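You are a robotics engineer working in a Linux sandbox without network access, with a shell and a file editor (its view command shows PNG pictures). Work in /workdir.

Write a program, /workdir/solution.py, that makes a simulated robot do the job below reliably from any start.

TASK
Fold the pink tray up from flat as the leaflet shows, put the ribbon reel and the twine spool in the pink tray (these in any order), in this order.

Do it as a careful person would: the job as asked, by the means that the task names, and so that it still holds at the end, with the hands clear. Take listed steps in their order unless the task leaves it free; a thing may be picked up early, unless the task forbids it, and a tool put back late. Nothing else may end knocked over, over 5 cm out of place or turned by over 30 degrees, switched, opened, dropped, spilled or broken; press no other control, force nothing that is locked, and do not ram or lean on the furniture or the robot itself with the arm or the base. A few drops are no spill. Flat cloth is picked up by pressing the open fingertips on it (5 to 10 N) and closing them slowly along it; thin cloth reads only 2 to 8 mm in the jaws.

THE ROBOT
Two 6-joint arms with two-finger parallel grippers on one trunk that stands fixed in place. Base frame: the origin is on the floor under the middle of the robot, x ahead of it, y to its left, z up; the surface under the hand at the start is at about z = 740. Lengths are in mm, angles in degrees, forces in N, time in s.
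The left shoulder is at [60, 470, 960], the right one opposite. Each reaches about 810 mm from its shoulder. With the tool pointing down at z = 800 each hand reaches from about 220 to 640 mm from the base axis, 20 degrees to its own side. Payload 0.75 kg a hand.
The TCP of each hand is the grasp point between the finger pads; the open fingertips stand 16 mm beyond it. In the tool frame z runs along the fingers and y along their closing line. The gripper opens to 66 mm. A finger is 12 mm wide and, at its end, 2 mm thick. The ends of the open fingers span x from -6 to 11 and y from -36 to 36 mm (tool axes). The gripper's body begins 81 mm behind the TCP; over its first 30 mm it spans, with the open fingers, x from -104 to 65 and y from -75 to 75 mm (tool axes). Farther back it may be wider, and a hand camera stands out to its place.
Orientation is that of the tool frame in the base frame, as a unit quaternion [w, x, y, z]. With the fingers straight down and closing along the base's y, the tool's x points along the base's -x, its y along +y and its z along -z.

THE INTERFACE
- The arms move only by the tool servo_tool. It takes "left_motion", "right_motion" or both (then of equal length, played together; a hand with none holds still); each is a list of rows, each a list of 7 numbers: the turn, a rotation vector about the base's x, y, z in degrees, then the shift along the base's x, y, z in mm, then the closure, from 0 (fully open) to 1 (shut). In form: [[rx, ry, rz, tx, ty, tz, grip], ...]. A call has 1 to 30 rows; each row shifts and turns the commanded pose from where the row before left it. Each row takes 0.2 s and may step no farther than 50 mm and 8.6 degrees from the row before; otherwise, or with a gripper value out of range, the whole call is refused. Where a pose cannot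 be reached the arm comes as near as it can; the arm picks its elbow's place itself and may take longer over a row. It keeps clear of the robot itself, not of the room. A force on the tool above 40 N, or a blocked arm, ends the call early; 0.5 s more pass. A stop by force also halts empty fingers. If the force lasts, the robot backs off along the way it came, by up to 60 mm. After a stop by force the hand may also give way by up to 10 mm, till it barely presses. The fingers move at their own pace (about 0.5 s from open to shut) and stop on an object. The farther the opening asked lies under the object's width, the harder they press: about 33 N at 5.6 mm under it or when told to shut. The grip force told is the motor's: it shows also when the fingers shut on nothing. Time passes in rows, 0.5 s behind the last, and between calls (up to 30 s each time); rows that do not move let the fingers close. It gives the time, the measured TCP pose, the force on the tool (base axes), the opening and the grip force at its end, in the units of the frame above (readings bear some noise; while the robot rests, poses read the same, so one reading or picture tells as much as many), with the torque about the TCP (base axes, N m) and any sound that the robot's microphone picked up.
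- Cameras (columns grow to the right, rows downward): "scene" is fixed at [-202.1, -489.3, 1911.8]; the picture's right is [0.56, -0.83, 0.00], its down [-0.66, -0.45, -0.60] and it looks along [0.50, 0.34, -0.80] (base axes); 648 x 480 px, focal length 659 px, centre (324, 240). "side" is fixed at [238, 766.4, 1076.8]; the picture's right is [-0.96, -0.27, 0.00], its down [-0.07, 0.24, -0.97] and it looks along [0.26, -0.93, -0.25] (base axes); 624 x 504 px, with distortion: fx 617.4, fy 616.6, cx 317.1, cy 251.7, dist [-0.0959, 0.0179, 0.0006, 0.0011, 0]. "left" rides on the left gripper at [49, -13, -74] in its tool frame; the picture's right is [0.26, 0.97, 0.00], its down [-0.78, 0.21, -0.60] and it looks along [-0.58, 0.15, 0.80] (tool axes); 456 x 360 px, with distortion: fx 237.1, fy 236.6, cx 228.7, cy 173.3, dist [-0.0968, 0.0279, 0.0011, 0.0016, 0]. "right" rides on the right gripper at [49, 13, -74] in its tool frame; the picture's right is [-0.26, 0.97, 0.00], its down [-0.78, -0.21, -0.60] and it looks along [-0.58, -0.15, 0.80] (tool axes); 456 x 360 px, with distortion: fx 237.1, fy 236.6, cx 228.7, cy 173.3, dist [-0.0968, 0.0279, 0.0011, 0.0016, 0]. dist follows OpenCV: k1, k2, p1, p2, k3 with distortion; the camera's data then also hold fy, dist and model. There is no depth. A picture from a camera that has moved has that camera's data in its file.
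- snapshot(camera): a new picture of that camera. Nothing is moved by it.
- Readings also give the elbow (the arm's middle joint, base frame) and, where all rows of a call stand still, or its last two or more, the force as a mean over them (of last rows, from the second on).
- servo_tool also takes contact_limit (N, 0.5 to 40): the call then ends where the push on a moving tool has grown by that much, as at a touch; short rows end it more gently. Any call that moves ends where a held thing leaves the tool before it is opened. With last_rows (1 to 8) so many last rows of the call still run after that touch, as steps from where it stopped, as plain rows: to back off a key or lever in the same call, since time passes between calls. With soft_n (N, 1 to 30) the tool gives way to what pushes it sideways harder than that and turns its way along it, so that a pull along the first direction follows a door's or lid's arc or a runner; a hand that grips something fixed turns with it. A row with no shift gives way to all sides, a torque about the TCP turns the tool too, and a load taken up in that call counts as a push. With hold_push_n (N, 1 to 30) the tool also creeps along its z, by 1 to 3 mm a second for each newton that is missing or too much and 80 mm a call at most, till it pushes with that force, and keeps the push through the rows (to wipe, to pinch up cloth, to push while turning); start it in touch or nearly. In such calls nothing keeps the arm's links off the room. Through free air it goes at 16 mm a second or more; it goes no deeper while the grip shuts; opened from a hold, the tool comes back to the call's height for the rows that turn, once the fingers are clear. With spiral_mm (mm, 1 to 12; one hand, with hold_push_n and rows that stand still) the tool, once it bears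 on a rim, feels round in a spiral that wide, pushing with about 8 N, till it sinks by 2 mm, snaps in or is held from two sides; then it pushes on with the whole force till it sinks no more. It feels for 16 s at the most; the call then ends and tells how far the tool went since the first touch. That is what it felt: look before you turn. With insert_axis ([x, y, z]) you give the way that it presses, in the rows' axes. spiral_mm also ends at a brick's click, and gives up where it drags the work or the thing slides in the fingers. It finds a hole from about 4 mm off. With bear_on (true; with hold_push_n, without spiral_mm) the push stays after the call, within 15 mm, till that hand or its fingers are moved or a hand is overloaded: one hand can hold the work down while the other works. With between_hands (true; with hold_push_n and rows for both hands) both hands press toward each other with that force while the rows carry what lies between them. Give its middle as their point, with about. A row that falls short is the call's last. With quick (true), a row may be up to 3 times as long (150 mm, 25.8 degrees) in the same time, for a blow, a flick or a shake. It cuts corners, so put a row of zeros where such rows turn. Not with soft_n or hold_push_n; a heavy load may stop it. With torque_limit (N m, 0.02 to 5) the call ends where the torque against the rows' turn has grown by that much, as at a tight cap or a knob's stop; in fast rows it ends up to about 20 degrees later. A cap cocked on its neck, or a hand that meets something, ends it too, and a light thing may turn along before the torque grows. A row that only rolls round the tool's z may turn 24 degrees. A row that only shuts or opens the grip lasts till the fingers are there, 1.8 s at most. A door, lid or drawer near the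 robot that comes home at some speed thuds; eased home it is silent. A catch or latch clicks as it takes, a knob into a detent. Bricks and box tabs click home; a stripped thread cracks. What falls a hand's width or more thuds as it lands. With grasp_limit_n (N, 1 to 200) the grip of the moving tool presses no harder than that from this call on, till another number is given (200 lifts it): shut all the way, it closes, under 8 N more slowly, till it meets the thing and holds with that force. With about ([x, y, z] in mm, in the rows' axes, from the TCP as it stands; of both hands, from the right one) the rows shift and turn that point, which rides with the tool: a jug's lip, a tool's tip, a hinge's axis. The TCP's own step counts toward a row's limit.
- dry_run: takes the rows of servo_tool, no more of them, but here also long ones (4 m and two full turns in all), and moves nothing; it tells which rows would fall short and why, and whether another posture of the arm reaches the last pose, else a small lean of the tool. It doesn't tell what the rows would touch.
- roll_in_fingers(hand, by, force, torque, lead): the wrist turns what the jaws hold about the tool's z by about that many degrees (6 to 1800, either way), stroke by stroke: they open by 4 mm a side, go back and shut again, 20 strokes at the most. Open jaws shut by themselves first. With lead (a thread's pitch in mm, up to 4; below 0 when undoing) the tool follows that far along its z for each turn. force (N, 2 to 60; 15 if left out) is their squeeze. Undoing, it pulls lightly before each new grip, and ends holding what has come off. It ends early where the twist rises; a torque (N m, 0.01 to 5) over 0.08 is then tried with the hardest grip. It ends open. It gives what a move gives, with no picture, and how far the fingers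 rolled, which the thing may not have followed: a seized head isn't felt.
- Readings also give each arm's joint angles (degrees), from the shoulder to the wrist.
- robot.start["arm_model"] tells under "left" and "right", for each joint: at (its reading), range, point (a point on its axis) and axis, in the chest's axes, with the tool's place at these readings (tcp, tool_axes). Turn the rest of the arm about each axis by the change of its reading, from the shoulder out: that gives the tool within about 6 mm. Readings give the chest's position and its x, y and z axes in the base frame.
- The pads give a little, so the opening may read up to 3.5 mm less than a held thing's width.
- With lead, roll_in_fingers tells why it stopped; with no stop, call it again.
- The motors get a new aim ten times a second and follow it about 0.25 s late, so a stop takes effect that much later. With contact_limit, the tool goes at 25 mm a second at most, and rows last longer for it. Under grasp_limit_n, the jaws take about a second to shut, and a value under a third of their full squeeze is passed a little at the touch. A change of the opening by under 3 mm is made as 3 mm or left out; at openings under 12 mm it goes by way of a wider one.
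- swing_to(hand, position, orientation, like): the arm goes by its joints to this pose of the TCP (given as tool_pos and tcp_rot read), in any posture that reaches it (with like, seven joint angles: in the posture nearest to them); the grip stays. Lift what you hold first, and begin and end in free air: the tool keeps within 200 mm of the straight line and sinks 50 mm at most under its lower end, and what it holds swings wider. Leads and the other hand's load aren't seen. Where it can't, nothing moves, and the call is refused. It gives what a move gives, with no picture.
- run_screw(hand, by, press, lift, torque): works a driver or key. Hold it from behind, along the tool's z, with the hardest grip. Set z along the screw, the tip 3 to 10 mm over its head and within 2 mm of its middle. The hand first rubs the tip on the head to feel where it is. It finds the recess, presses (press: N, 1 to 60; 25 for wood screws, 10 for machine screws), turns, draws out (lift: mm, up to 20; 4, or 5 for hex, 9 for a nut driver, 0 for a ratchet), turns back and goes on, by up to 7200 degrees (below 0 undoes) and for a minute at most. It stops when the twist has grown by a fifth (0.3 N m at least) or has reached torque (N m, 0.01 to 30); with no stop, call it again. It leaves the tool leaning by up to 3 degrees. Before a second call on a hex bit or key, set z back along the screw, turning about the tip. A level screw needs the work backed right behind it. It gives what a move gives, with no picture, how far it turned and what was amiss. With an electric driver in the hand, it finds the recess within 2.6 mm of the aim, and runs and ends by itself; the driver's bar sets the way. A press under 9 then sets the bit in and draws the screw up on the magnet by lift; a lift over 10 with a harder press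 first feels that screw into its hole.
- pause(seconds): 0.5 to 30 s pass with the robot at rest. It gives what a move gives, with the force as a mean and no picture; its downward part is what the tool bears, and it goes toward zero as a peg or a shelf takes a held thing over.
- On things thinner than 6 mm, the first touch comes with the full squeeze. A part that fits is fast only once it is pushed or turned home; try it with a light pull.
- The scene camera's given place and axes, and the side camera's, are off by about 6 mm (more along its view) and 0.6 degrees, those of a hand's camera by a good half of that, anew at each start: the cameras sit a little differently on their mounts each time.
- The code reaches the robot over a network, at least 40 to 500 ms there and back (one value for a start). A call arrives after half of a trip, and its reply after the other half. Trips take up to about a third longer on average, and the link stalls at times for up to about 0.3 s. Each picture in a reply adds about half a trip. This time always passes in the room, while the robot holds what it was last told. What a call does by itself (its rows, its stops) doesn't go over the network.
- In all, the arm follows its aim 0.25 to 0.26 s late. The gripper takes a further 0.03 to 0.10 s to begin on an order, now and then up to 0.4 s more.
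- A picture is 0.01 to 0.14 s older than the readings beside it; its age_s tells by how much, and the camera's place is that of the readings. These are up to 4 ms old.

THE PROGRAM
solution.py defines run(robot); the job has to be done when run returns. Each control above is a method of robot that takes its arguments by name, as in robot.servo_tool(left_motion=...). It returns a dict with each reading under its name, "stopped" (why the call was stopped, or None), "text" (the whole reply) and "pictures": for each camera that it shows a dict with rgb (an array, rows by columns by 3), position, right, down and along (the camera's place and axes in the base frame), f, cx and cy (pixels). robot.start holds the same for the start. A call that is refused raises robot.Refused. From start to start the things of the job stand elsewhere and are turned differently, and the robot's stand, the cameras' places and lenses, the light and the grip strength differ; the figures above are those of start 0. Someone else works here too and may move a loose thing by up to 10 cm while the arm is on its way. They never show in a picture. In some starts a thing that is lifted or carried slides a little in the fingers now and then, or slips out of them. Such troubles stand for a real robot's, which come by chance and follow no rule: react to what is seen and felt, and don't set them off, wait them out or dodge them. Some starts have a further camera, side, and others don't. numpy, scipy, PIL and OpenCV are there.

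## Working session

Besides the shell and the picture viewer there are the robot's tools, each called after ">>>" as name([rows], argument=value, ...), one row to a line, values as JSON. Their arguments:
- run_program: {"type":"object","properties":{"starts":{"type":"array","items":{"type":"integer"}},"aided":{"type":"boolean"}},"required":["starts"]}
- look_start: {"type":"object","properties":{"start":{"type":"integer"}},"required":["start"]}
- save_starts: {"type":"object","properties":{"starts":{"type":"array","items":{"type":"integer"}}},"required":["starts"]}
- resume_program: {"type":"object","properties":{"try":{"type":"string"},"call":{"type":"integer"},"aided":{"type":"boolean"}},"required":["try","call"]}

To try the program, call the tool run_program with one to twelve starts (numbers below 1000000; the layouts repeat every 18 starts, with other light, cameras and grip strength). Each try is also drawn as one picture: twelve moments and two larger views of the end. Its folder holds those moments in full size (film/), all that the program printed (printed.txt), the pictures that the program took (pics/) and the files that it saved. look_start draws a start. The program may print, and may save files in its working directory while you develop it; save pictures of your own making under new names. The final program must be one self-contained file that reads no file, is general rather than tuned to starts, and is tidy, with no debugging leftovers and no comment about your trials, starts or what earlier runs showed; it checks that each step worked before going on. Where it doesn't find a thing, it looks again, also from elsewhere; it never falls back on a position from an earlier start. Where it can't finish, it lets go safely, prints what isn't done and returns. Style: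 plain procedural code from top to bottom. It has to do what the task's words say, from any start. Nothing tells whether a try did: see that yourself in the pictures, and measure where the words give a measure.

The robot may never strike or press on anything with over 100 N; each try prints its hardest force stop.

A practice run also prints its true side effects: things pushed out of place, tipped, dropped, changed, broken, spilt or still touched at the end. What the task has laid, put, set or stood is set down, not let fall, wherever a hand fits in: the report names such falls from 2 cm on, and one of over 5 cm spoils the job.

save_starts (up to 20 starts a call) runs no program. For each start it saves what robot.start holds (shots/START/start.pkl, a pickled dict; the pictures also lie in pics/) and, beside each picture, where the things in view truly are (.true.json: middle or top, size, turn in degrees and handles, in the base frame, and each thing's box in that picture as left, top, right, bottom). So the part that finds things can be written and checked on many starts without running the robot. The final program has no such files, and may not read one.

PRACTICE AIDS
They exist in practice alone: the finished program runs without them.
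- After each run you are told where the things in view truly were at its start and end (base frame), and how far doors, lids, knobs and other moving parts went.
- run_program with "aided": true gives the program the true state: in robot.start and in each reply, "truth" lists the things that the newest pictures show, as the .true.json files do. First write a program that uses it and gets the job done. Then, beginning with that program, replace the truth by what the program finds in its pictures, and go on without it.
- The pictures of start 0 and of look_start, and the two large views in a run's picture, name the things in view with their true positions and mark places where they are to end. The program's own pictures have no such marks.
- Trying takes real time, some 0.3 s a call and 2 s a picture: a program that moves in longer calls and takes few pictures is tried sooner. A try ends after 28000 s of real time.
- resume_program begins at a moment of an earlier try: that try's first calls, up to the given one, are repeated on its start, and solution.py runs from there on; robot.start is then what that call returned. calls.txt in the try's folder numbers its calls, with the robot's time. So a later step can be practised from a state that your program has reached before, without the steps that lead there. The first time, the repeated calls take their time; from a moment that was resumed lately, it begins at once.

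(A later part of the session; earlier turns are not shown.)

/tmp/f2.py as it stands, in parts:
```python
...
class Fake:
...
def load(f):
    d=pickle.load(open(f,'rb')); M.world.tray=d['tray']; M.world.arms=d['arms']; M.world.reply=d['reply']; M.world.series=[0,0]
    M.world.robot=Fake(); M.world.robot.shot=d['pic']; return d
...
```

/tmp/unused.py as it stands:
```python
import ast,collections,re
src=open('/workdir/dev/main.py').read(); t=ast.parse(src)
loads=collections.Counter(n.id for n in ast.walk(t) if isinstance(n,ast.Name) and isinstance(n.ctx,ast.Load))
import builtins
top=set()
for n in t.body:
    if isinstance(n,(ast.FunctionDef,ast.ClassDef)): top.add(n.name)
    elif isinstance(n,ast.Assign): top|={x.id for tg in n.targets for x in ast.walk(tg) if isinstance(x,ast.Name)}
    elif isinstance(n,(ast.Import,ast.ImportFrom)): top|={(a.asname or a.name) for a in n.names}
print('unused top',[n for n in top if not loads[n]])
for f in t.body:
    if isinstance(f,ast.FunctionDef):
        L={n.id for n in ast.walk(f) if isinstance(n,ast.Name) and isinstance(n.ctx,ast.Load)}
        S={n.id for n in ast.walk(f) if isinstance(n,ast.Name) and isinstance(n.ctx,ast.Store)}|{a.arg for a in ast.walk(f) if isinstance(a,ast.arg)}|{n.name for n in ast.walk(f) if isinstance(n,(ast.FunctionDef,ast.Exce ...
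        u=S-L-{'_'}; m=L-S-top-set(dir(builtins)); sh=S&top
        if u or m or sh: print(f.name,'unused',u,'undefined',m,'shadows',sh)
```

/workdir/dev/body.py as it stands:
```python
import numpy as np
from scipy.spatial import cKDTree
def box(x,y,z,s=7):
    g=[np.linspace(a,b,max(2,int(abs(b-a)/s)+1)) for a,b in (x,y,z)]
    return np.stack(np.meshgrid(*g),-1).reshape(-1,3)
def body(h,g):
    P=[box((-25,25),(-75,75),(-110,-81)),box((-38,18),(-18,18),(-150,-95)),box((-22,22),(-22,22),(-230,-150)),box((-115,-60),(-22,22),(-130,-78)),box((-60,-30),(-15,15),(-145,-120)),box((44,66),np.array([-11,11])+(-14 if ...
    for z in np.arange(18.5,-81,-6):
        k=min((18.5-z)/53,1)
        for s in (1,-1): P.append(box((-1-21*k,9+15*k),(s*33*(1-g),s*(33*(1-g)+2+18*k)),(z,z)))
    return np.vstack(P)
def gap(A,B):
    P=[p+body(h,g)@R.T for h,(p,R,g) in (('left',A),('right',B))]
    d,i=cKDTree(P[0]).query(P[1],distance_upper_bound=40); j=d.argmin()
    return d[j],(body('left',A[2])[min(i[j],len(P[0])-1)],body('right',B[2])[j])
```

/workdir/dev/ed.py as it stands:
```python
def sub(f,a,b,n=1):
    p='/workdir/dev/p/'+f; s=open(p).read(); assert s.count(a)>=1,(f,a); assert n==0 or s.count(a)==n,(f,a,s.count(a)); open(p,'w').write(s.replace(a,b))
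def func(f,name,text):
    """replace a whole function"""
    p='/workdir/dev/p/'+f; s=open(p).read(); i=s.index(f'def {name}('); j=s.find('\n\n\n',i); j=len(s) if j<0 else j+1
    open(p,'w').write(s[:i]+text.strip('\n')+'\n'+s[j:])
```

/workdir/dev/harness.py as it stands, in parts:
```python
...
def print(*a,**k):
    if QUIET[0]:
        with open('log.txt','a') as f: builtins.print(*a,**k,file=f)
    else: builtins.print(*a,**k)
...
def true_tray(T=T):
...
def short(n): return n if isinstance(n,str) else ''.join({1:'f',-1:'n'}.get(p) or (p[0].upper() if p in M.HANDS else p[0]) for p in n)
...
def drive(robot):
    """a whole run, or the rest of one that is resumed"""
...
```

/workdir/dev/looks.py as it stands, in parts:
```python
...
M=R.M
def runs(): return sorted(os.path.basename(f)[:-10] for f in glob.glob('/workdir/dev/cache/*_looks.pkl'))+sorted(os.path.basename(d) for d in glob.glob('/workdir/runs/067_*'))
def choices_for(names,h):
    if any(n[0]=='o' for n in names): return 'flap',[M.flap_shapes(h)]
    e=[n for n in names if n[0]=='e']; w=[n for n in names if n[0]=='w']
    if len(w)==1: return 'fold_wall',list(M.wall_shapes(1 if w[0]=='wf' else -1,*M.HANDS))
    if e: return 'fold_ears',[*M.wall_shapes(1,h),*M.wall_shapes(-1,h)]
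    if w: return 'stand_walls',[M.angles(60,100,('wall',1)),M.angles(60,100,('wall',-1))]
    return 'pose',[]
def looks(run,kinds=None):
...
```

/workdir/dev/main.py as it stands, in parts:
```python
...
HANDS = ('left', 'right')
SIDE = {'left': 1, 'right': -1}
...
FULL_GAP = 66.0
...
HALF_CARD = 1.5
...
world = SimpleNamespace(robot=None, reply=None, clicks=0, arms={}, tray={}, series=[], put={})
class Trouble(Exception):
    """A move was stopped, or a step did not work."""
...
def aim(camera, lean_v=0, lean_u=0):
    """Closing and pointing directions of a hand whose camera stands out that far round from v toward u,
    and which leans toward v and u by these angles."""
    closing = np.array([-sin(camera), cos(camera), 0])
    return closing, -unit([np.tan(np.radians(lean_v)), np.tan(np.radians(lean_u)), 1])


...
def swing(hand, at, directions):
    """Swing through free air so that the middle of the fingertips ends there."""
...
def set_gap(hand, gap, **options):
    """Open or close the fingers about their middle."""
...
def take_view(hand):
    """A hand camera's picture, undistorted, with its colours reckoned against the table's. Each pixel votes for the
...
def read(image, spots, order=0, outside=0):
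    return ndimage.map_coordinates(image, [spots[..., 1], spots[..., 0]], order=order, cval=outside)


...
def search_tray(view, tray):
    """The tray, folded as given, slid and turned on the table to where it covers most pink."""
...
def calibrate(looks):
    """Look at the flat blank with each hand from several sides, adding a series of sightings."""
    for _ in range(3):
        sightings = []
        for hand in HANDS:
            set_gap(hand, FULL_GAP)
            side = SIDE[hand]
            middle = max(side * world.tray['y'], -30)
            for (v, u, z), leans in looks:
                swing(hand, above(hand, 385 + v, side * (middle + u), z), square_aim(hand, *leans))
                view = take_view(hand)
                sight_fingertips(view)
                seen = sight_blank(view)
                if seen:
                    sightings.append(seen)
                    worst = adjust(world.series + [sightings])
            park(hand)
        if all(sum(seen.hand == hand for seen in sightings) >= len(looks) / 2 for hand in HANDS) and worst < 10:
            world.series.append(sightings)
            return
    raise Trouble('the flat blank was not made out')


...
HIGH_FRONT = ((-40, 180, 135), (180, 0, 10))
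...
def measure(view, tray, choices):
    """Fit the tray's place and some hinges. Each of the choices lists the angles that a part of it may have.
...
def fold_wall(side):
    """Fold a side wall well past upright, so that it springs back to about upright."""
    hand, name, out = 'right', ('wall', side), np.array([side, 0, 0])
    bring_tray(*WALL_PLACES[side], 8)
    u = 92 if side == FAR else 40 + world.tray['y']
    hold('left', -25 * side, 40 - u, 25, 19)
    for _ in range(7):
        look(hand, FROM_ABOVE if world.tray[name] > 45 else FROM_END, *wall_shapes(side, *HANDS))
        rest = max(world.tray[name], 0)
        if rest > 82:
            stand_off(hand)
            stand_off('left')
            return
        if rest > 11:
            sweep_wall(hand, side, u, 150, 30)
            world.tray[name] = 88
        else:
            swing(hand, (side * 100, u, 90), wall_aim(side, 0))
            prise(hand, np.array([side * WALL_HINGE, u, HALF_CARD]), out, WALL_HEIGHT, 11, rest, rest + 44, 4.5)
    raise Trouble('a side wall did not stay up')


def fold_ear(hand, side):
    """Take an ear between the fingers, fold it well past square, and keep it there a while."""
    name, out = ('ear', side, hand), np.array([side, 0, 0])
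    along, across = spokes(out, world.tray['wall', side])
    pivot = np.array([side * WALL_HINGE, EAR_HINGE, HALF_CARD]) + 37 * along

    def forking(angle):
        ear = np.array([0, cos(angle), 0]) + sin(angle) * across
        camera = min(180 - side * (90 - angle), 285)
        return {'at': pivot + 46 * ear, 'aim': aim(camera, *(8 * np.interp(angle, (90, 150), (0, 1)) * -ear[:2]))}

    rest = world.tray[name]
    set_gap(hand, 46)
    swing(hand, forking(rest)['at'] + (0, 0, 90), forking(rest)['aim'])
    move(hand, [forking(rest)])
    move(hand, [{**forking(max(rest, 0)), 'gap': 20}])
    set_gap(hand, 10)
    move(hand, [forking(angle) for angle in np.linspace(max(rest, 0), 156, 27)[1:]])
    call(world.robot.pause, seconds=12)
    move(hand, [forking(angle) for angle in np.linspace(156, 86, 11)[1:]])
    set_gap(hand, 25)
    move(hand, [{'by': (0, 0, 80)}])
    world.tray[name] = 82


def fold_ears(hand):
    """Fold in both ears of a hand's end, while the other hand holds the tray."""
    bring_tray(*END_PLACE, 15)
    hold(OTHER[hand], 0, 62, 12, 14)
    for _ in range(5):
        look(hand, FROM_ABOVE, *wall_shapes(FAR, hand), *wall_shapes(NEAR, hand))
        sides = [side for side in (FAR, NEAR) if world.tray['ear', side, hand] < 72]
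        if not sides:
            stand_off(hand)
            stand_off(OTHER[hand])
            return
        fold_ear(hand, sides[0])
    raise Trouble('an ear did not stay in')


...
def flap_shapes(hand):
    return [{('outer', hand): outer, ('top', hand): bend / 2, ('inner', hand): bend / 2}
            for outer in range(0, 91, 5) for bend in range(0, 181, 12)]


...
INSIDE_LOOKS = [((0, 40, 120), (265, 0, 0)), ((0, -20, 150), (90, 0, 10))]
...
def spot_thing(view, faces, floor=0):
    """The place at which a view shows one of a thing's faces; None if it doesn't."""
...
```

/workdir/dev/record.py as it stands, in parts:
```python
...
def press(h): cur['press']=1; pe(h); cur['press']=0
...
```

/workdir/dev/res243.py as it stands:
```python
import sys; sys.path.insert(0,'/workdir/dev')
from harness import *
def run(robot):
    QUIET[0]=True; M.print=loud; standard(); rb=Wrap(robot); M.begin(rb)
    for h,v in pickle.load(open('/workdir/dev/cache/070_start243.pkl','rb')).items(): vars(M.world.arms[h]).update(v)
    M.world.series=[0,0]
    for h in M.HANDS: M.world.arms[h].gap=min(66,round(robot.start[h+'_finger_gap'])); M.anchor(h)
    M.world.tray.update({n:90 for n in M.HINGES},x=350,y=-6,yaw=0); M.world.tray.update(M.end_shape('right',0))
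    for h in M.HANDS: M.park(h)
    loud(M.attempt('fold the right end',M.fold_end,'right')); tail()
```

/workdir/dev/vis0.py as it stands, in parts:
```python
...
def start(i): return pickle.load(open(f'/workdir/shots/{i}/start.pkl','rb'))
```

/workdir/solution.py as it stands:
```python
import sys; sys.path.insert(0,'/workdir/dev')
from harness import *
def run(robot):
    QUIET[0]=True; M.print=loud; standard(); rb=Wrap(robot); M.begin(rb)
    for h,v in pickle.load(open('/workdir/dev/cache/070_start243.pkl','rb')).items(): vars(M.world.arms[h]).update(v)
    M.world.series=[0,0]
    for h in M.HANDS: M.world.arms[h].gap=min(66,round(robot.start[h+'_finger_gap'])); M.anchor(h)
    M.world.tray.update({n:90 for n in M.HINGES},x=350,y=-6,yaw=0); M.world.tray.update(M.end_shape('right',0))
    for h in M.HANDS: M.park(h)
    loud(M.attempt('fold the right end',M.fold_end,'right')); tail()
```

```bash
cd /workdir; cp dev/sol070.py solution.py; cut -c1-175 runs/072_start243/log.txt | head -40
```

```text
 look v1 t996 q1.07 x=350/344 y=-7/-7 yaw=-0/1 oR=1/0 tR=-2/0 iR=-1/-0 | enR=74 efR=73 tL=90 wn=89 oL=90 iL=89 enL=90 efL=90 wf=91
 look v2 t1000 q1.07 x=351/344 y=-6/-7 yaw=-0/1 | enR=74 efR=73 tL=90 wn=89 oL=90 iL=89 enL=90 efL=90 wf=91
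 look v3 t1010 q1.07 x=351/344 y=-7/-7 yaw=-0/1 wf=91/91 efR=72/73 wn=90/89 enR=72/74 | tL=90 oL=90 iL=89 enL=90 efL=90
 look v4 t1019 q1.07 x=351/344 y=-6/-7 yaw=-0/1 | enR=74 efR=73 tL=90 wn=89 oL=90 iL=89 enL=90 efL=90 wf=91
 look v5 t1028 q1.08 x=351/344 y=-5/-7 yaw=-0/1 wf=91/91 wn=89/89 | enR=74 efR=73 tL=90 oL=90 iL=89 enL=90 efL=90
 look v6 t1030 q1.07 x=350/344 y=-6/-7 yaw=0/1 oR=0/0 tR=-1/0 iR=0/-0 | enR=74 efR=73 tL=90 wn=89 oL=90 iL=89 enL=90 efL=90 wf=91
 look v7 t1053 q1.07 x=350/343 y=-6/-7 yaw=-0/0 oR=1/0 tR=6/14 iR=7/-1 | enR=75 efR=74 tL=90 wn=88 oL=90 iL=89 enL=90 efL=90 wf=88
 latch_end t1094 x=343 y=-1 yaw=1 enR=58 tR=63 efR=88 oR=3 tL=90 wn=89 oL=90 iL=89 enL=90 efL=90 wf=88 |r [-10 129 5] e[3 24 -11] F[-1 2 3] g16
Trying to fold the right end: the flap resists
 trouble t1094 x=343 y=-1 yaw=1 enR=58 tR=63 efR=88 oR=3 tL=90 wn=89 oL=90 iL=89 enL=90 efL=90 wf=88
 withdrawn t1105 x=344 y=26 yaw=1 enR=71 tR=62 efR=88 oR=5 tL=90 wn=89 oL=90 iL=89 enL=90 efL=90 wf=88
 look v8 t1107 q1.01 x=353/344 y=-8/26 yaw=-1/1 oR=49/5 tR=15/62 iR=12/0 | enR=71 efR=88 tL=90 wn=89 oL=90 iL=89 enL=90 efL=90 wf=88
 look v9 t1113 q1.04 x=348/344 y=2/26 yaw=1/1 | enR=71 tR=62 efR=88 oR=5 tL=90 wn=89 oL=90 iL=89 enL=90 efL=90 wf=88
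 look v10 t1123 q1.03 x=350/344 y=11/26 yaw=1/1 wf=88/88 wn=90/89 | enR=71 tR=62 efR=88 oR=5 tL=90 oL=90 iL=89 enL=90 efL=90
 look v11 t1125 q1.07 x=351/344 y=27/26 yaw=0/1 oR=9/5 tR=31/62 iR=29/0 | enR=71 efR=88 tL=90 wn=89 oL=90 iL=89 enL=90 efL=90 wf=88
 latch_end t1166 x=344 y=29 yaw=2 enR=45 tR=62 iR=1 efR=83 oR=4 tL=90 wn=89 oL=90 iL=89 enL=90 efL=90 wf=88 |r [-7 133 7] e[6 23 -11] F[-2 1 -0] g6
Trying to fold the right end: the flap resists
 trouble t1166 x=344 y=29 yaw=2 enR=45 tR=62 iR=1 efR=83 oR=4 tL=90 wn=89 oL=90 iL=89 enL=90 efL=90 wf=88
 withdrawn t1177 x=345 y=55 yaw=2 enR=64 tR=62 iR=1 efR=83 oR=4 tL=90 wn=89 oL=90 iL=89 enL=90 efL=90 wf=88
 look v12 t1179 q1.00 x=353/345 y=26/55 yaw=1/2 oR=41/4 tR=25/62 iR=19/1 | enR=64 efR=83 tL=90 wn=89 oL=90 iL=89 enL=90 efL=90 wf=88
 look v13 t1184 q1.06 x=353/345 y=53/55 yaw=2/2 | enR=64 tR=62 iR=1 efR=83 oR=4 tL=90 wn=89 oL=90 iL=89 enL=90 efL=90 wf=88
 look v14 t1205 q1.00 x=352/345 y=-6/-8 yaw=-0/1 | enR=65 tR=62 iR=1 efR=83 oR=5 tL=90 wn=89 oL=90 iL=89 enL=90 efL=90 wf=88
 look v15 t1215 q0.89+1.06 x=352/345 y=-9/-9 yaw=-0/1 wf=88/88 wn=88/89 | enR=65 tR=62 iR=1 efR=83 oR=5 tL=90 oL=90 iL=89 enL=90 efL=90
 look v16 t1218 q1.06 x=353/345 y=-7/-9 yaw=-1/1 oR=9/5 tR=32/62 iR=29/1 | enR=65 efR=83 tL=90 wn=89 oL=90 iL=89 enL=90 efL=90 wf=88
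 latch_end t1257 x=345 y=-6 enR=45 tR=62 iR=1 efR=82 oR=4 tL=90 wn=89 oL=90 iL=89 enL=90 efL=90 wf=88 |r [-8 133 7] e[5 23 -11] F[-1 1 -3] g6
Trying to fold the right end: the flap resists
 trouble t1257 x=345 y=-6 enR=45 tR=62 iR=1 efR=82 oR=4 tL=90 wn=89 oL=90 iL=89 enL=90 efL=90 wf=88
 withdrawn t1268 x=347 y=21 yaw=1 enR=64 tR=62 iR=1 efR=82 oR=5 tL=90 wn=89 oL=90 iL=89 enL=90 efL=90 wf=88
 look v17 t1271 q1.01 x=354/347 y=-5/21 yaw=0/1 oR=39/5 tR=24/62 iR=23/1 | enR=64 efR=82 tL=90 wn=89 oL=90 iL=89 enL=90 efL=90 wf=88
 look v18 t1276 q1.04 x=354/347 y=10/21 yaw=0/1 | enR=64 tR=62 iR=1 efR=82 oR=5 tL=90 wn=89 oL=90 iL=89 enL=90 efL=90 wf=88
 look v19 t1295 q1.06 x=351/344 y=-4/-3 yaw=-1/0 | enR=64 tR=62 iR=1 efR=82 oR=5 tL=90 wn=89 oL=90 iL=89 enL=90 efL=90 wf=88
 look v20 t1306 q0.92+1.06 x=351/345 y=-4/-4 yaw=-1/0 wf=89/88 wn=87/89 | enR=64 tR=62 iR=1 efR=82 oR=5 tL=90 oL=90 iL=89 enL=90 efL=90
 look v21 t1309 q1.06 x=353/345 y=-2/-4 yaw=-2/0 oR=9/5 tR=31/62 iR=29/1 | enR=64 efR=82 tL=90 wn=89 oL=90 iL=89 enL=90 efL=90 wf=88
 latch_end t1347 x=345 y=-1 enR=44 tR=62 iR=1 efR=81 oR=4 tL=90 wn=89 oL=90 iL=89 enL=90 efL=90 wf=88 |r [-9 133 7] e[4 24 -11] F[-2 2 4] g6
Trying to fold the right end: the flap resists
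 trouble t1347 x=345 y=-1 enR=44 tR=62 iR=1 efR=81 oR=4 tL=90 wn=89 oL=90 iL=89 enL=90 efL=90 wf=88
 withdrawn t1358 x=348 y=27 enR=63 tR=62 iR=1 efR=81 oR=5 tL=90 wn=89 oL=90 iL=89 enL=90 efL=90 wf=88
MARK fold_the_right_end t1358.0 real1074
False
END t1358 x=348 y=27 enR=63 tR=62 iR=1 efR=81 oR=5 tL=90 wn=89 oL=90 iL=89 enL=90 efL=90 wf=88
```

```bash
cd /workdir; cat > /tmp/k6.py <<'E'
import sys; sys.path.insert(0,'/workdir/dev')
from looks import *
X=[]
for f in sorted(glob.glob('dev/cache/*_looks.pkl')):
    for l in pickle.load(open(f,'rb')):
        if l['by']=='fold_ears' and f[10:13]>='069':
            X+=[round(l['got']['ear',s,l['hand']]) for s in(1,-1) if l['prior']['ear',s,l['hand']]>60]
print(len(X),sorted(X)[:14],np.percentile(X,[50,95,100]))
Y=[]
for f in glob.glob('runs/06[4-9]*/log.txt')+glob.glob('runs/071*/log.txt'):
    Y+=[(int(a),int(b)) for a,b in re.findall(r' e[fn][LR]=(-?\d+)/(-?\d+)',open(f).read()) if int(b)>50]
print(len(Y),'truth',np.percentile([b for a,b in Y],[0,5,50,100]),'read',np.percentile([a for a,b in Y],[0,1,5,50,100]))
run='072_start243'; R.M.world.robot=R.Fake()
for l in open(f'/workdir/runs/{run}/log.txt'):
    m=re.match(r' look v(\d+) t\d+ q\S+ ([^|]*)',l)
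    if not m or int(m[1]) not in(8,9,10,12,13,14,17,18): continue
    d=pickle.load(open(f'/workdir/runs/{run}/v{int(m[1]):03d}.pkl','rb')); kind,ch=choices_for([x.split('=')[0] for x in m[2].split()][3:],d['cam'])
    M.world.tray=d['tray']; M.world.arms=d['arms']; M.world.reply=d['reply']; M.world.series=[0,0]; M.world.robot.shot=d['pic']; v=M.take_view(d['cam']); T=H.true_tray(d['truth']); p=d['tray']
    if int(m[1]) in (9,13,18): ch=[M.flap_shapes('right')]; p=M.world.tray=prev
    prev=p
    a=M.measure(v,p,ch); fits=[a,M.measure(v,M.search_tray(v,p),ch),M.measure(v,M.search_tray(v,a[0]),ch),M.measure(v,{**p,'y':p['y']+25},ch),M.measure(v,{**p,'y':p['y']-25},ch)]
    print(m[1],kind,'true y%.0f o%.0f'%(T['y'],T['outer','right']),*['| y%.0f o%.0f b%.0f q%.3f'%(t['y'],t['outer','right'],t['top','right']+t['inner','right'],q) for t,q in fits])
E
python3 /tmp/k6.py
```

```text
138 [-27, 74, 84, 84, 84, 86, 86, 86, 86, 86, 86, 86, 86, 86] [92. 94. 96.]
72 truth [87. 88. 90. 91.] read [84. 84. 86. 89. 98.]
8 flap true y26 o5 | y-8 o49 b27 q1.007 | y69 o15 b-0 q1.036 | y28 o9 b59 q1.078 | y28 o9 b59 q1.078 | y-31 o69 b14 q1.002
9 pose true y26 o5 | y14 o8 b168 q1.050 | y77 o6 b-1 q0.959 | y77 o6 b-1 q0.959 | y21 o2 b79 q1.044 | y-35 o70 b9 q0.936
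10 stand_walls true y26 o5 | y11 o49 b27 q1.030 | y26 o49 b27 q1.050 | y26 o49 b27 q1.050 | y26 o49 b27 q1.049 | y-23 o49 b27 q0.821
12 flap true y55 o4 | y26 o41 b44 q1.000 | y58 o6 b63 q1.080 | y46 o5 b77 q1.040 | y58 o6 b63 q1.081 | y-1 o68 b108 q1.004
13 pose true y55 o4 | y44 o8 b168 q1.058 | y136 o-31 b1 q0.790 | y102 o8 b5 q0.943 | y56 o7 b63 q1.070 | y-1 o68 b196 q0.929
14 pose true y-8 o5 | y-6 o41 b44 q1.005 | y75 o41 b44 q0.723 | y75 o41 b44 q0.723 | y12 o41 b44 q0.932 | y-12 o41 b44 q1.057
17 flap true y21 o5 | y-5 o39 b46 q1.012 | y24 o6 b63 q1.076 | y4 o25 b59 q1.030 | y23 o8 b61 q1.078 | y-34 o69 b19 q1.016
18 pose true y21 o5 | y9 o8 b168 q1.056 | y102 o-33 b2 q0.799 | y72 o36 b13 q0.835 | y17 o0 b80 q1.051 | y-37 o70 b12 q0.906
```

```bash
cd /workdir; cat > /tmp/k7.py <<'E'
import sys; sys.path.insert(0,'/workdir/dev')
from looks import *
from multiprocessing import Pool
def job(run):
    out=[]
    for tag,v,p,ch,ref in looks(run):
        a=M.measure(v,p,ch); fits=[a]
        if a[1]<1.06:
            fits+=[M.measure(v,g,ch) for g in (M.search_tray(v,p),M.search_tray(v,a[0]),{**p,'y':p['y']-25},{**p,'y':p['y']+25})]
        names=['x','y','yaw']+[n for c in ch for n in c[0]]
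        out.append((tag,names,[ref[n] for n in names],[([t[n] for n in names],q) for t,q in fits]))
    return out
if __name__=='__main__':
    pickle.dump(sum(Pool(2).map(job,runs(),1),[]),open('/tmp/k7.pkl','wb')); print('done')
E
export OMP_NUM_THREADS=1 OPENBLAS_NUM_THREADS=1; time python3 /tmp/k7.py
```

```text
Still running in the background as job /tmp/bash_jobs.1000/82acfead6ee1 (pid 6205).
```

```bash
cd /workdir; cmp solution.py dev/sol070.py && echo "solution.py = sol070"; cat /tmp/bash_jobs.1000/82acfead6ee1/stdout /tmp/bash_jobs.1000/82acfead6ee1/stderr; ls /tmp/bash_jobs.1000/82acfead6ee1; pgrep -f k7.py | wc -l
```

```text
solution.py = sol070
pid
stderr
stdout
waiter
3
```

```bash
cd /workdir; cat > /tmp/k8.py <<'E'
import pickle,sys,numpy as np
sys.path.insert(0,'/workdir/dev'); from replay import short
A=pickle.load(open('/tmp/k7.pkl','rb')); print(len(A),sum(len(a[3])>1 for a in A))
def pick(fits,thr,margin,n=5):
    b=fits[0]
    for f in fits[1:n]:
        if b[1]<thr and f[1]>b[1]+margin: b=f
    return b
for tag,names,ref,fits in A:
    a=pick(fits,.99,0,3); b=pick(fits,1.06,0)
    d=[(n,x,y,r) for n,x,y,r in zip(names,a[0],b[0],ref) if abs(x-y)>(3.5 if n in('x','y','yaw') else 15 if n[0] in('ear','top','inner') else 5)]
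    if d: print(tag[0][:3],tag[0][9:],*tag[1:],'q%.3f/%.3f'%(a[1],b[1]),' '.join('%s=%.0f/%.0f/%.0f'%(short(n),x,y,r) for n,x,y,r in d))
E
python3 /tmp/k8.py
```

```text
1712 379
066 199 451 flap q1.028/1.030 oR=90/71/91 tR=90/126/90 iR=90/58/90
069 220 376 flap q1.024/1.056 oL=75/90/75 tL=55/90/55 iL=58/90/58
069 221 306 stand_walls q1.033/1.049 x=353/350/353
069 229 293 stand_walls q1.033/1.042 wn=92/99/92
070 236 416 flap q1.037/1.042 x=362/356/362 tR=48/90/48
070 242 308 stand_walls q1.038/1.064 x=347/353/347 y=-6/-10/-6 wn=97/90/97
070 243 361 flap q1.025/1.066 oL=73/89/73 tL=56/89/56 iL=38/90/38
067 14 62 flap q1.052/1.058 x=352/348/351 y=-10/33/-8 oR=92/28/90
067 17 59 flap q1.052/1.063 y=-8/4/-4 oR=90/78/90 tR=88/38/80 iR=90/58/99
067 199 47 flap q1.059/1.061 y=-15/-12/-13 oL=8/2/0
067 200 58 flap q1.038/1.071 y=-6/2/-15 oR=81/75/90 tR=114/39/80 iR=82/59/99
067 200 63 flap q1.032/1.071 y=-11/-18/-19 oR=82/91/90 tR=113/35/81 iR=86/65/98
067 201 61 flap q1.003/1.007 y=-14/-0/-13 oR=92/63/90 tR=90/55/79 iR=90/55/100
067 207 51 stand_walls q1.027/1.054 x=357/353/349 wn=90/99/91
067 213 53 flap q1.040/1.051 tL=90/48/80 iL=90/119/99
067 213 59 flap q1.032/1.062 tR=105/88/81
```

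```bash
cd /workdir; cat > /tmp/e2.py <<'E'
import sys; sys.path.insert(0,'/workdir/dev')
from ed import *
f='d_fold.py'
func(f,'look','''
def view_from(hand, at, leans):
    set_gap(hand, FULL_GAP)
    swing(hand, at, aim(*leans))
    return take_view(hand)


def look(hand, post, *choices):
    """Note the tray's place and the angles of the chosen hinges. A poor fit is tried anew from other guesses;
    where the tray isn't made out at all, look from higher up."""
    for rise in (0, 45, 90):
        view = view_from(hand, np.add(post[0], (0, 0, rise)), post[1])
        tray, quality = measure(view, world.tray, choices)
        slid = [{**world.tray, 'y': world.tray['y'] + shift} for shift in (-25, 25)]
        for guess in (search_tray(view, world.tray), search_tray(view, tray), *slid):
            if quality < 1.06:
                anew = measure(view, guess, choices)
                if anew[1] > quality + 0.025:
                    tray, quality = anew
        if quality > 0.93:
            world.tray = tray
            return
    raise Trouble('the tray was not made out')
''')
sub(f,'''    set_gap(hand, FULL_GAP)
    swing(hand, HIGH_FRONT[0], aim(*HIGH_FRONT[1]))
    view = take_view(hand)
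''','''    view = view_from(hand, *HIGH_FRONT)
''')
sub(f,"world.tray['ear', side, hand] < 72]","world.tray['ear', side, hand] < 81]")
sub(f,"    world.tray[name] = 82\n","    world.tray[name] = 88\n")
sub('e_things.py','''    set_gap(hand, FULL_GAP)
    for at, leans in INSIDE_LOOKS:
        swing(hand, at, aim(*leans))
        place = spot_thing(take_view(hand), thing.faces, 2 * HALF_CARD)
''','''    for post in INSIDE_LOOKS:
        place = spot_thing(view_from(hand, *post), thing.faces, 2 * HALF_CARD)
''')
E
python3 /tmp/e2.py; dev/mk.sh; python3 /tmp/unused.py; awk 'length>120' dev/main.py; cp dev/res243.py solution.py
python3 - <<'E'
import sys,pickle,glob; sys.path.insert(0,'/workdir/dev')
for f in sorted(glob.glob('/workdir/dev/cache/*_looks.pkl')):
    for l in pickle.load(open(f,'rb')):
        if l['by']=='fold_ears' and f[19:22]>='069':
            for s in(1,-1):
                a=l['got']['ear',s,l['hand']]
                if l['prior']['ear',s,l['hand']]>60 and a<84: print(f[19:],l['n'],s,l['hand'],a)
E
```

```text
unused top ['run']
069_start222_looks.pkl 222 -1 right 74
069_start225_looks.pkl 246 -1 left -27.118736501977374
```

>>> resume_program(try="070_start243", call=543, aided=true)

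```text
start 243: the program ran to its end; ended at 1197 s after 110 calls; force stops 0; side effects: none; picture: runs/073_start243/film.png
truly, at the start (base frame, mm): pink tray middle [352.0, 71.0, 741.0], turned -97.0 degrees; ribbon reel middle [463.0, 372.0, 750.0], turned -128.0 degrees; pink tray inside top [356.0, 71.0, 743.0], turned -97.0 degrees; twine spool middle [458.0, -329.0, 755.0], turned 75.0 degrees; pink tray left outer wall middle [370.0, 207.0, 741.0], turned to 0.0 degrees (shut 90.0, open 0.0); pink tray left wall top middle [374.0, 240.0, 741.0], turned to 0.0 degrees (shut 90.0, open 0.0); pink tray left inner wall middle [378.0, 271.0, 741.0], turned to 0.0 degrees (shut 90.0, open 0.0); pink tray right wall top middle [330.0, -97.0, 741.0], turned to 0.0 degrees (shut 90.0, open 0.0); pink tray right inner wall middle [326.0, -129.0, 741.0], turned to 0.0 degrees (shut 90.0, open 0.0); pink tray left front ear middle [276.0, 217.0, 741.0], turned to 0.0 degrees (shut 90.0, open 0.0); pink tray left back ear middle [463.0, 192.0, 741.0], turned to 0.0 degrees (shut 90.0, open 0.0); pink tray right outer wall middle [334.0, -65.0, 741.0], turned to 0.0 degrees (shut 90.0, open 0.0); pink tray right back ear middle [428.0, -75.0, 741.0], turned to 0.0 degrees (shut 90.0, open 0.0); pink tray right front ear middle [241.0, -50.0, 741.0], turned to 0.0 degrees (shut 90.0, open 0.0); pink tray front wall middle [257.0, 83.0, 741.0], turned to 0.0 degrees (shut 90.0, open 0.0); pink tray back wall middle [447.0, 59.0, 741.0], turned to 0.0 degrees (shut 90.0, open 0.0)
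truly, at the end (base frame, mm): pink tray middle [345.0, -5.0, 741.0], turned -89.0 degrees; ribbon reel middle [463.0, 372.0, 750.0], turned -128.0 degrees; pink tray inside top [349.0, -5.0, 743.0], turned -89.0 degrees; twine spool middle [458.0, -329.0, 755.0], turned 75.0 degrees; pink tray right wall top middle [346.0, -110.0, 800.0], turned to 89.0 degrees (shut 90.0, open 0.0); pink tray left wall top middle [343.0, 101.0, 800.0], turned to 90.0 degrees (shut 90.0, open 0.0); pink tray right outer wall middle [346.0, -113.0, 771.0], turned to 89.5 degrees (shut 90.0, open 0.0); pink tray right inner wall middle [346.0, -106.0, 771.0], turned to 90.3 degrees (shut 90.0, open 0.0); pink tray left outer wall middle [343.0, 104.0, 771.0], turned to 89.5 degrees (shut 90.0, open 0.0); pink tray right back ear middle [383.0, -109.0, 770.0], turned to 89.6 degrees (shut 90.0, open 0.0); pink tray right front ear middle [309.0, -110.0, 770.0], turned to 89.6 degrees (shut 90.0, open 0.0); pink tray left inner wall middle [343.0, 97.0, 771.0], turned to 89.3 degrees (shut 90.0, open 0.0); pink tray left back ear middle [380.0, 101.0, 770.0], turned to 89.6 degrees (shut 90.0, open 0.0); pink tray back wall middle [411.0, -4.0, 771.0], turned to 89.3 degrees (shut 90.0, open 0.0); pink tray front wall middle [278.0, -5.0, 771.0], turned to 89.4 degrees (shut 90.0, open 0.0); foam sticker f middle [540.0, -473.0, 754.0], turned -90.0 degrees
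truly, parts that move: pink tray left outer wall turns from 90 (shut) to 0 (open) degrees: 0 at the start, 0 to 89.5 on the way, 89.5 at the end; pink tray left wall top turns from 90 (shut) to 0 (open) degrees: 0 at the start, 0 to 90 on the way, 90 at the end; pink tray left inner wall turns from 90 (shut) to 0 (open) degrees: 0 at the start, 0 to 89.3 on the way, 89.3 at the end; pink tray right wall top turns from 90 (shut) to 0 (open) degrees: 0 at the start, 0 to 100 on the way, 89 at the end; pink tray right inner wall turns from 90 (shut) to 0 (open) degrees: 0 at the start, 0 to 111.4 on the way, 90.3 at the end; pink tray left front ear turns from 90 (shut) to 0 (open) degrees: 0 at the start, 0 to 89.6 on the way, 89.6 at the end; pink tray left back ear turns from 90 (shut) to 0 (open) degrees: 0 at the start, 0 to 89.6 on the way, 89.6 at the end; pink tray right outer wall turns from 90 (shut) to 0 (open) degrees: 0 at the start, 0 to 90.5 on the way, 89.5 at the end
True
```

```bash
cd /workdir; cp dev/sol070.py solution.py; cut -c1-175 runs/073_start243/log.txt | head -40
```

```text
 look v1 t996 q1.07 x=351/344 y=-6/-7 yaw=-0/1 oR=1/0 tR=-2/0 iR=-0/-0 | enR=74 efR=73 tL=90 wn=89 oL=90 iL=89 wf=91
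 look v2 t1000 q1.07 x=351/344 y=-6/-7 yaw=-0/1 | enR=74 efR=73 tL=90 wn=89 oL=90 iL=89 wf=91 efL=90 enL=90
 look v3 t1010 q1.07 x=350/344 y=-7/-7 yaw=-0/1 wf=91/91 efR=72/73 wn=90/89 enR=72/74 | tL=90 oL=90 iL=89 efL=90 enL=90
 look v4 t1046 q1.06 x=351/345 y=-5/-7 yaw=-0/1 wf=89/89 efR=94/89 wn=90/89 enR=70/74 | tL=90 oL=90 iL=89 efL=90 enL=90
 look v5 t1082 q1.07 x=351/345 y=-6/-7 yaw=-0/1 wf=89/89 efR=88/89 wn=90/89 enR=94/90 | tL=90 oL=90 iL=89 efL=90 enL=90
 look v6 t1091 q1.07 x=351/345 y=-6/-7 yaw=0/1 | enR=90 efR=89 tL=90 wn=89 oL=90 iL=89 wf=89 efL=90 enL=90
 look v7 t1100 q1.07 x=351/345 y=-8/-7 yaw=-0/1 wf=89/89 wn=90/89 | enR=90 efR=89 tL=90 oL=90 iL=89 efL=90 enL=90
 look v8 t1103 q1.07 x=352/345 y=-5/-7 yaw=0/1 oR=0/0 tR=-1/0 iR=0/-0 | enR=90 efR=89 tL=90 wn=89 oL=90 iL=89 wf=89 efL=90 enL=90
 look v9 t1126 q1.07 x=350/344 y=-5/-6 yaw=-0/0 oR=10/9 tR=-1/4 iR=2/0 | enR=90 efR=89 tL=90 wn=89 oL=90 iL=89 wf=89 efL=90 enL=90
  STOP stopped in row 1 (right hand): the held thing left the tool; the commanded pose is now the measured one
  heard click, click
 latch_end t1167 x=344 y=-7 yaw=1 enR=90 tR=80 iR=99 efR=90 oR=90 tL=90 wn=89 oL=90 iL=89 wf=89 efL=90 enL=90 |r [-11 70 84] e[0 2 1] F[0 -1 -3] g38
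 press_end t1192 x=345 y=-5 yaw=1 enR=90 tR=89 iR=90 efR=90 oR=90 tL=90 wn=89 oL=90 iL=89 wf=89 efL=90 enL=90 |r [1 101 113] e[1 -2 2] F[1 0 -4] g0
MARK fold_the_right_end t1197.3 real288
True
END t1197 x=345 y=-5 yaw=1 enR=90 tR=89 iR=90 efR=90 oR=90 tL=90 wn=89 oL=90 iL=89 wf=89 efL=90 enL=90
.
```

```bash
cd /workdir; cat > dev/inject.py <<'E'
import sys; sys.path.insert(0,'/workdir/dev')
from harness import *
def run(robot):
    k=int(abs(robot.start['left_tool_pos'][0]*10)); skip={M.HANDS[k%2]}; latch=M.latch_end; press=M.press_end
    def latch2(hand):
        if hand in skip:
            skip.clear(); print('SKIP LATCH',hand); M.world.clicks=1; latch(hand); M.world.clicks-=1
        else: latch(hand)
    def press2(hand):
        du=18 if (k//2+(hand=='left'))%2 else -18
        M.world.tray['y']+=M.SIDE[hand]*du; print('OFFSET',hand,du,round(M.world.tray['y'])); press(hand)
    M.latch_end=latch2; M.press_end=press2
    drive(robot)
E
cp dev/inject.py solution.py
```

```text
(no output)
```

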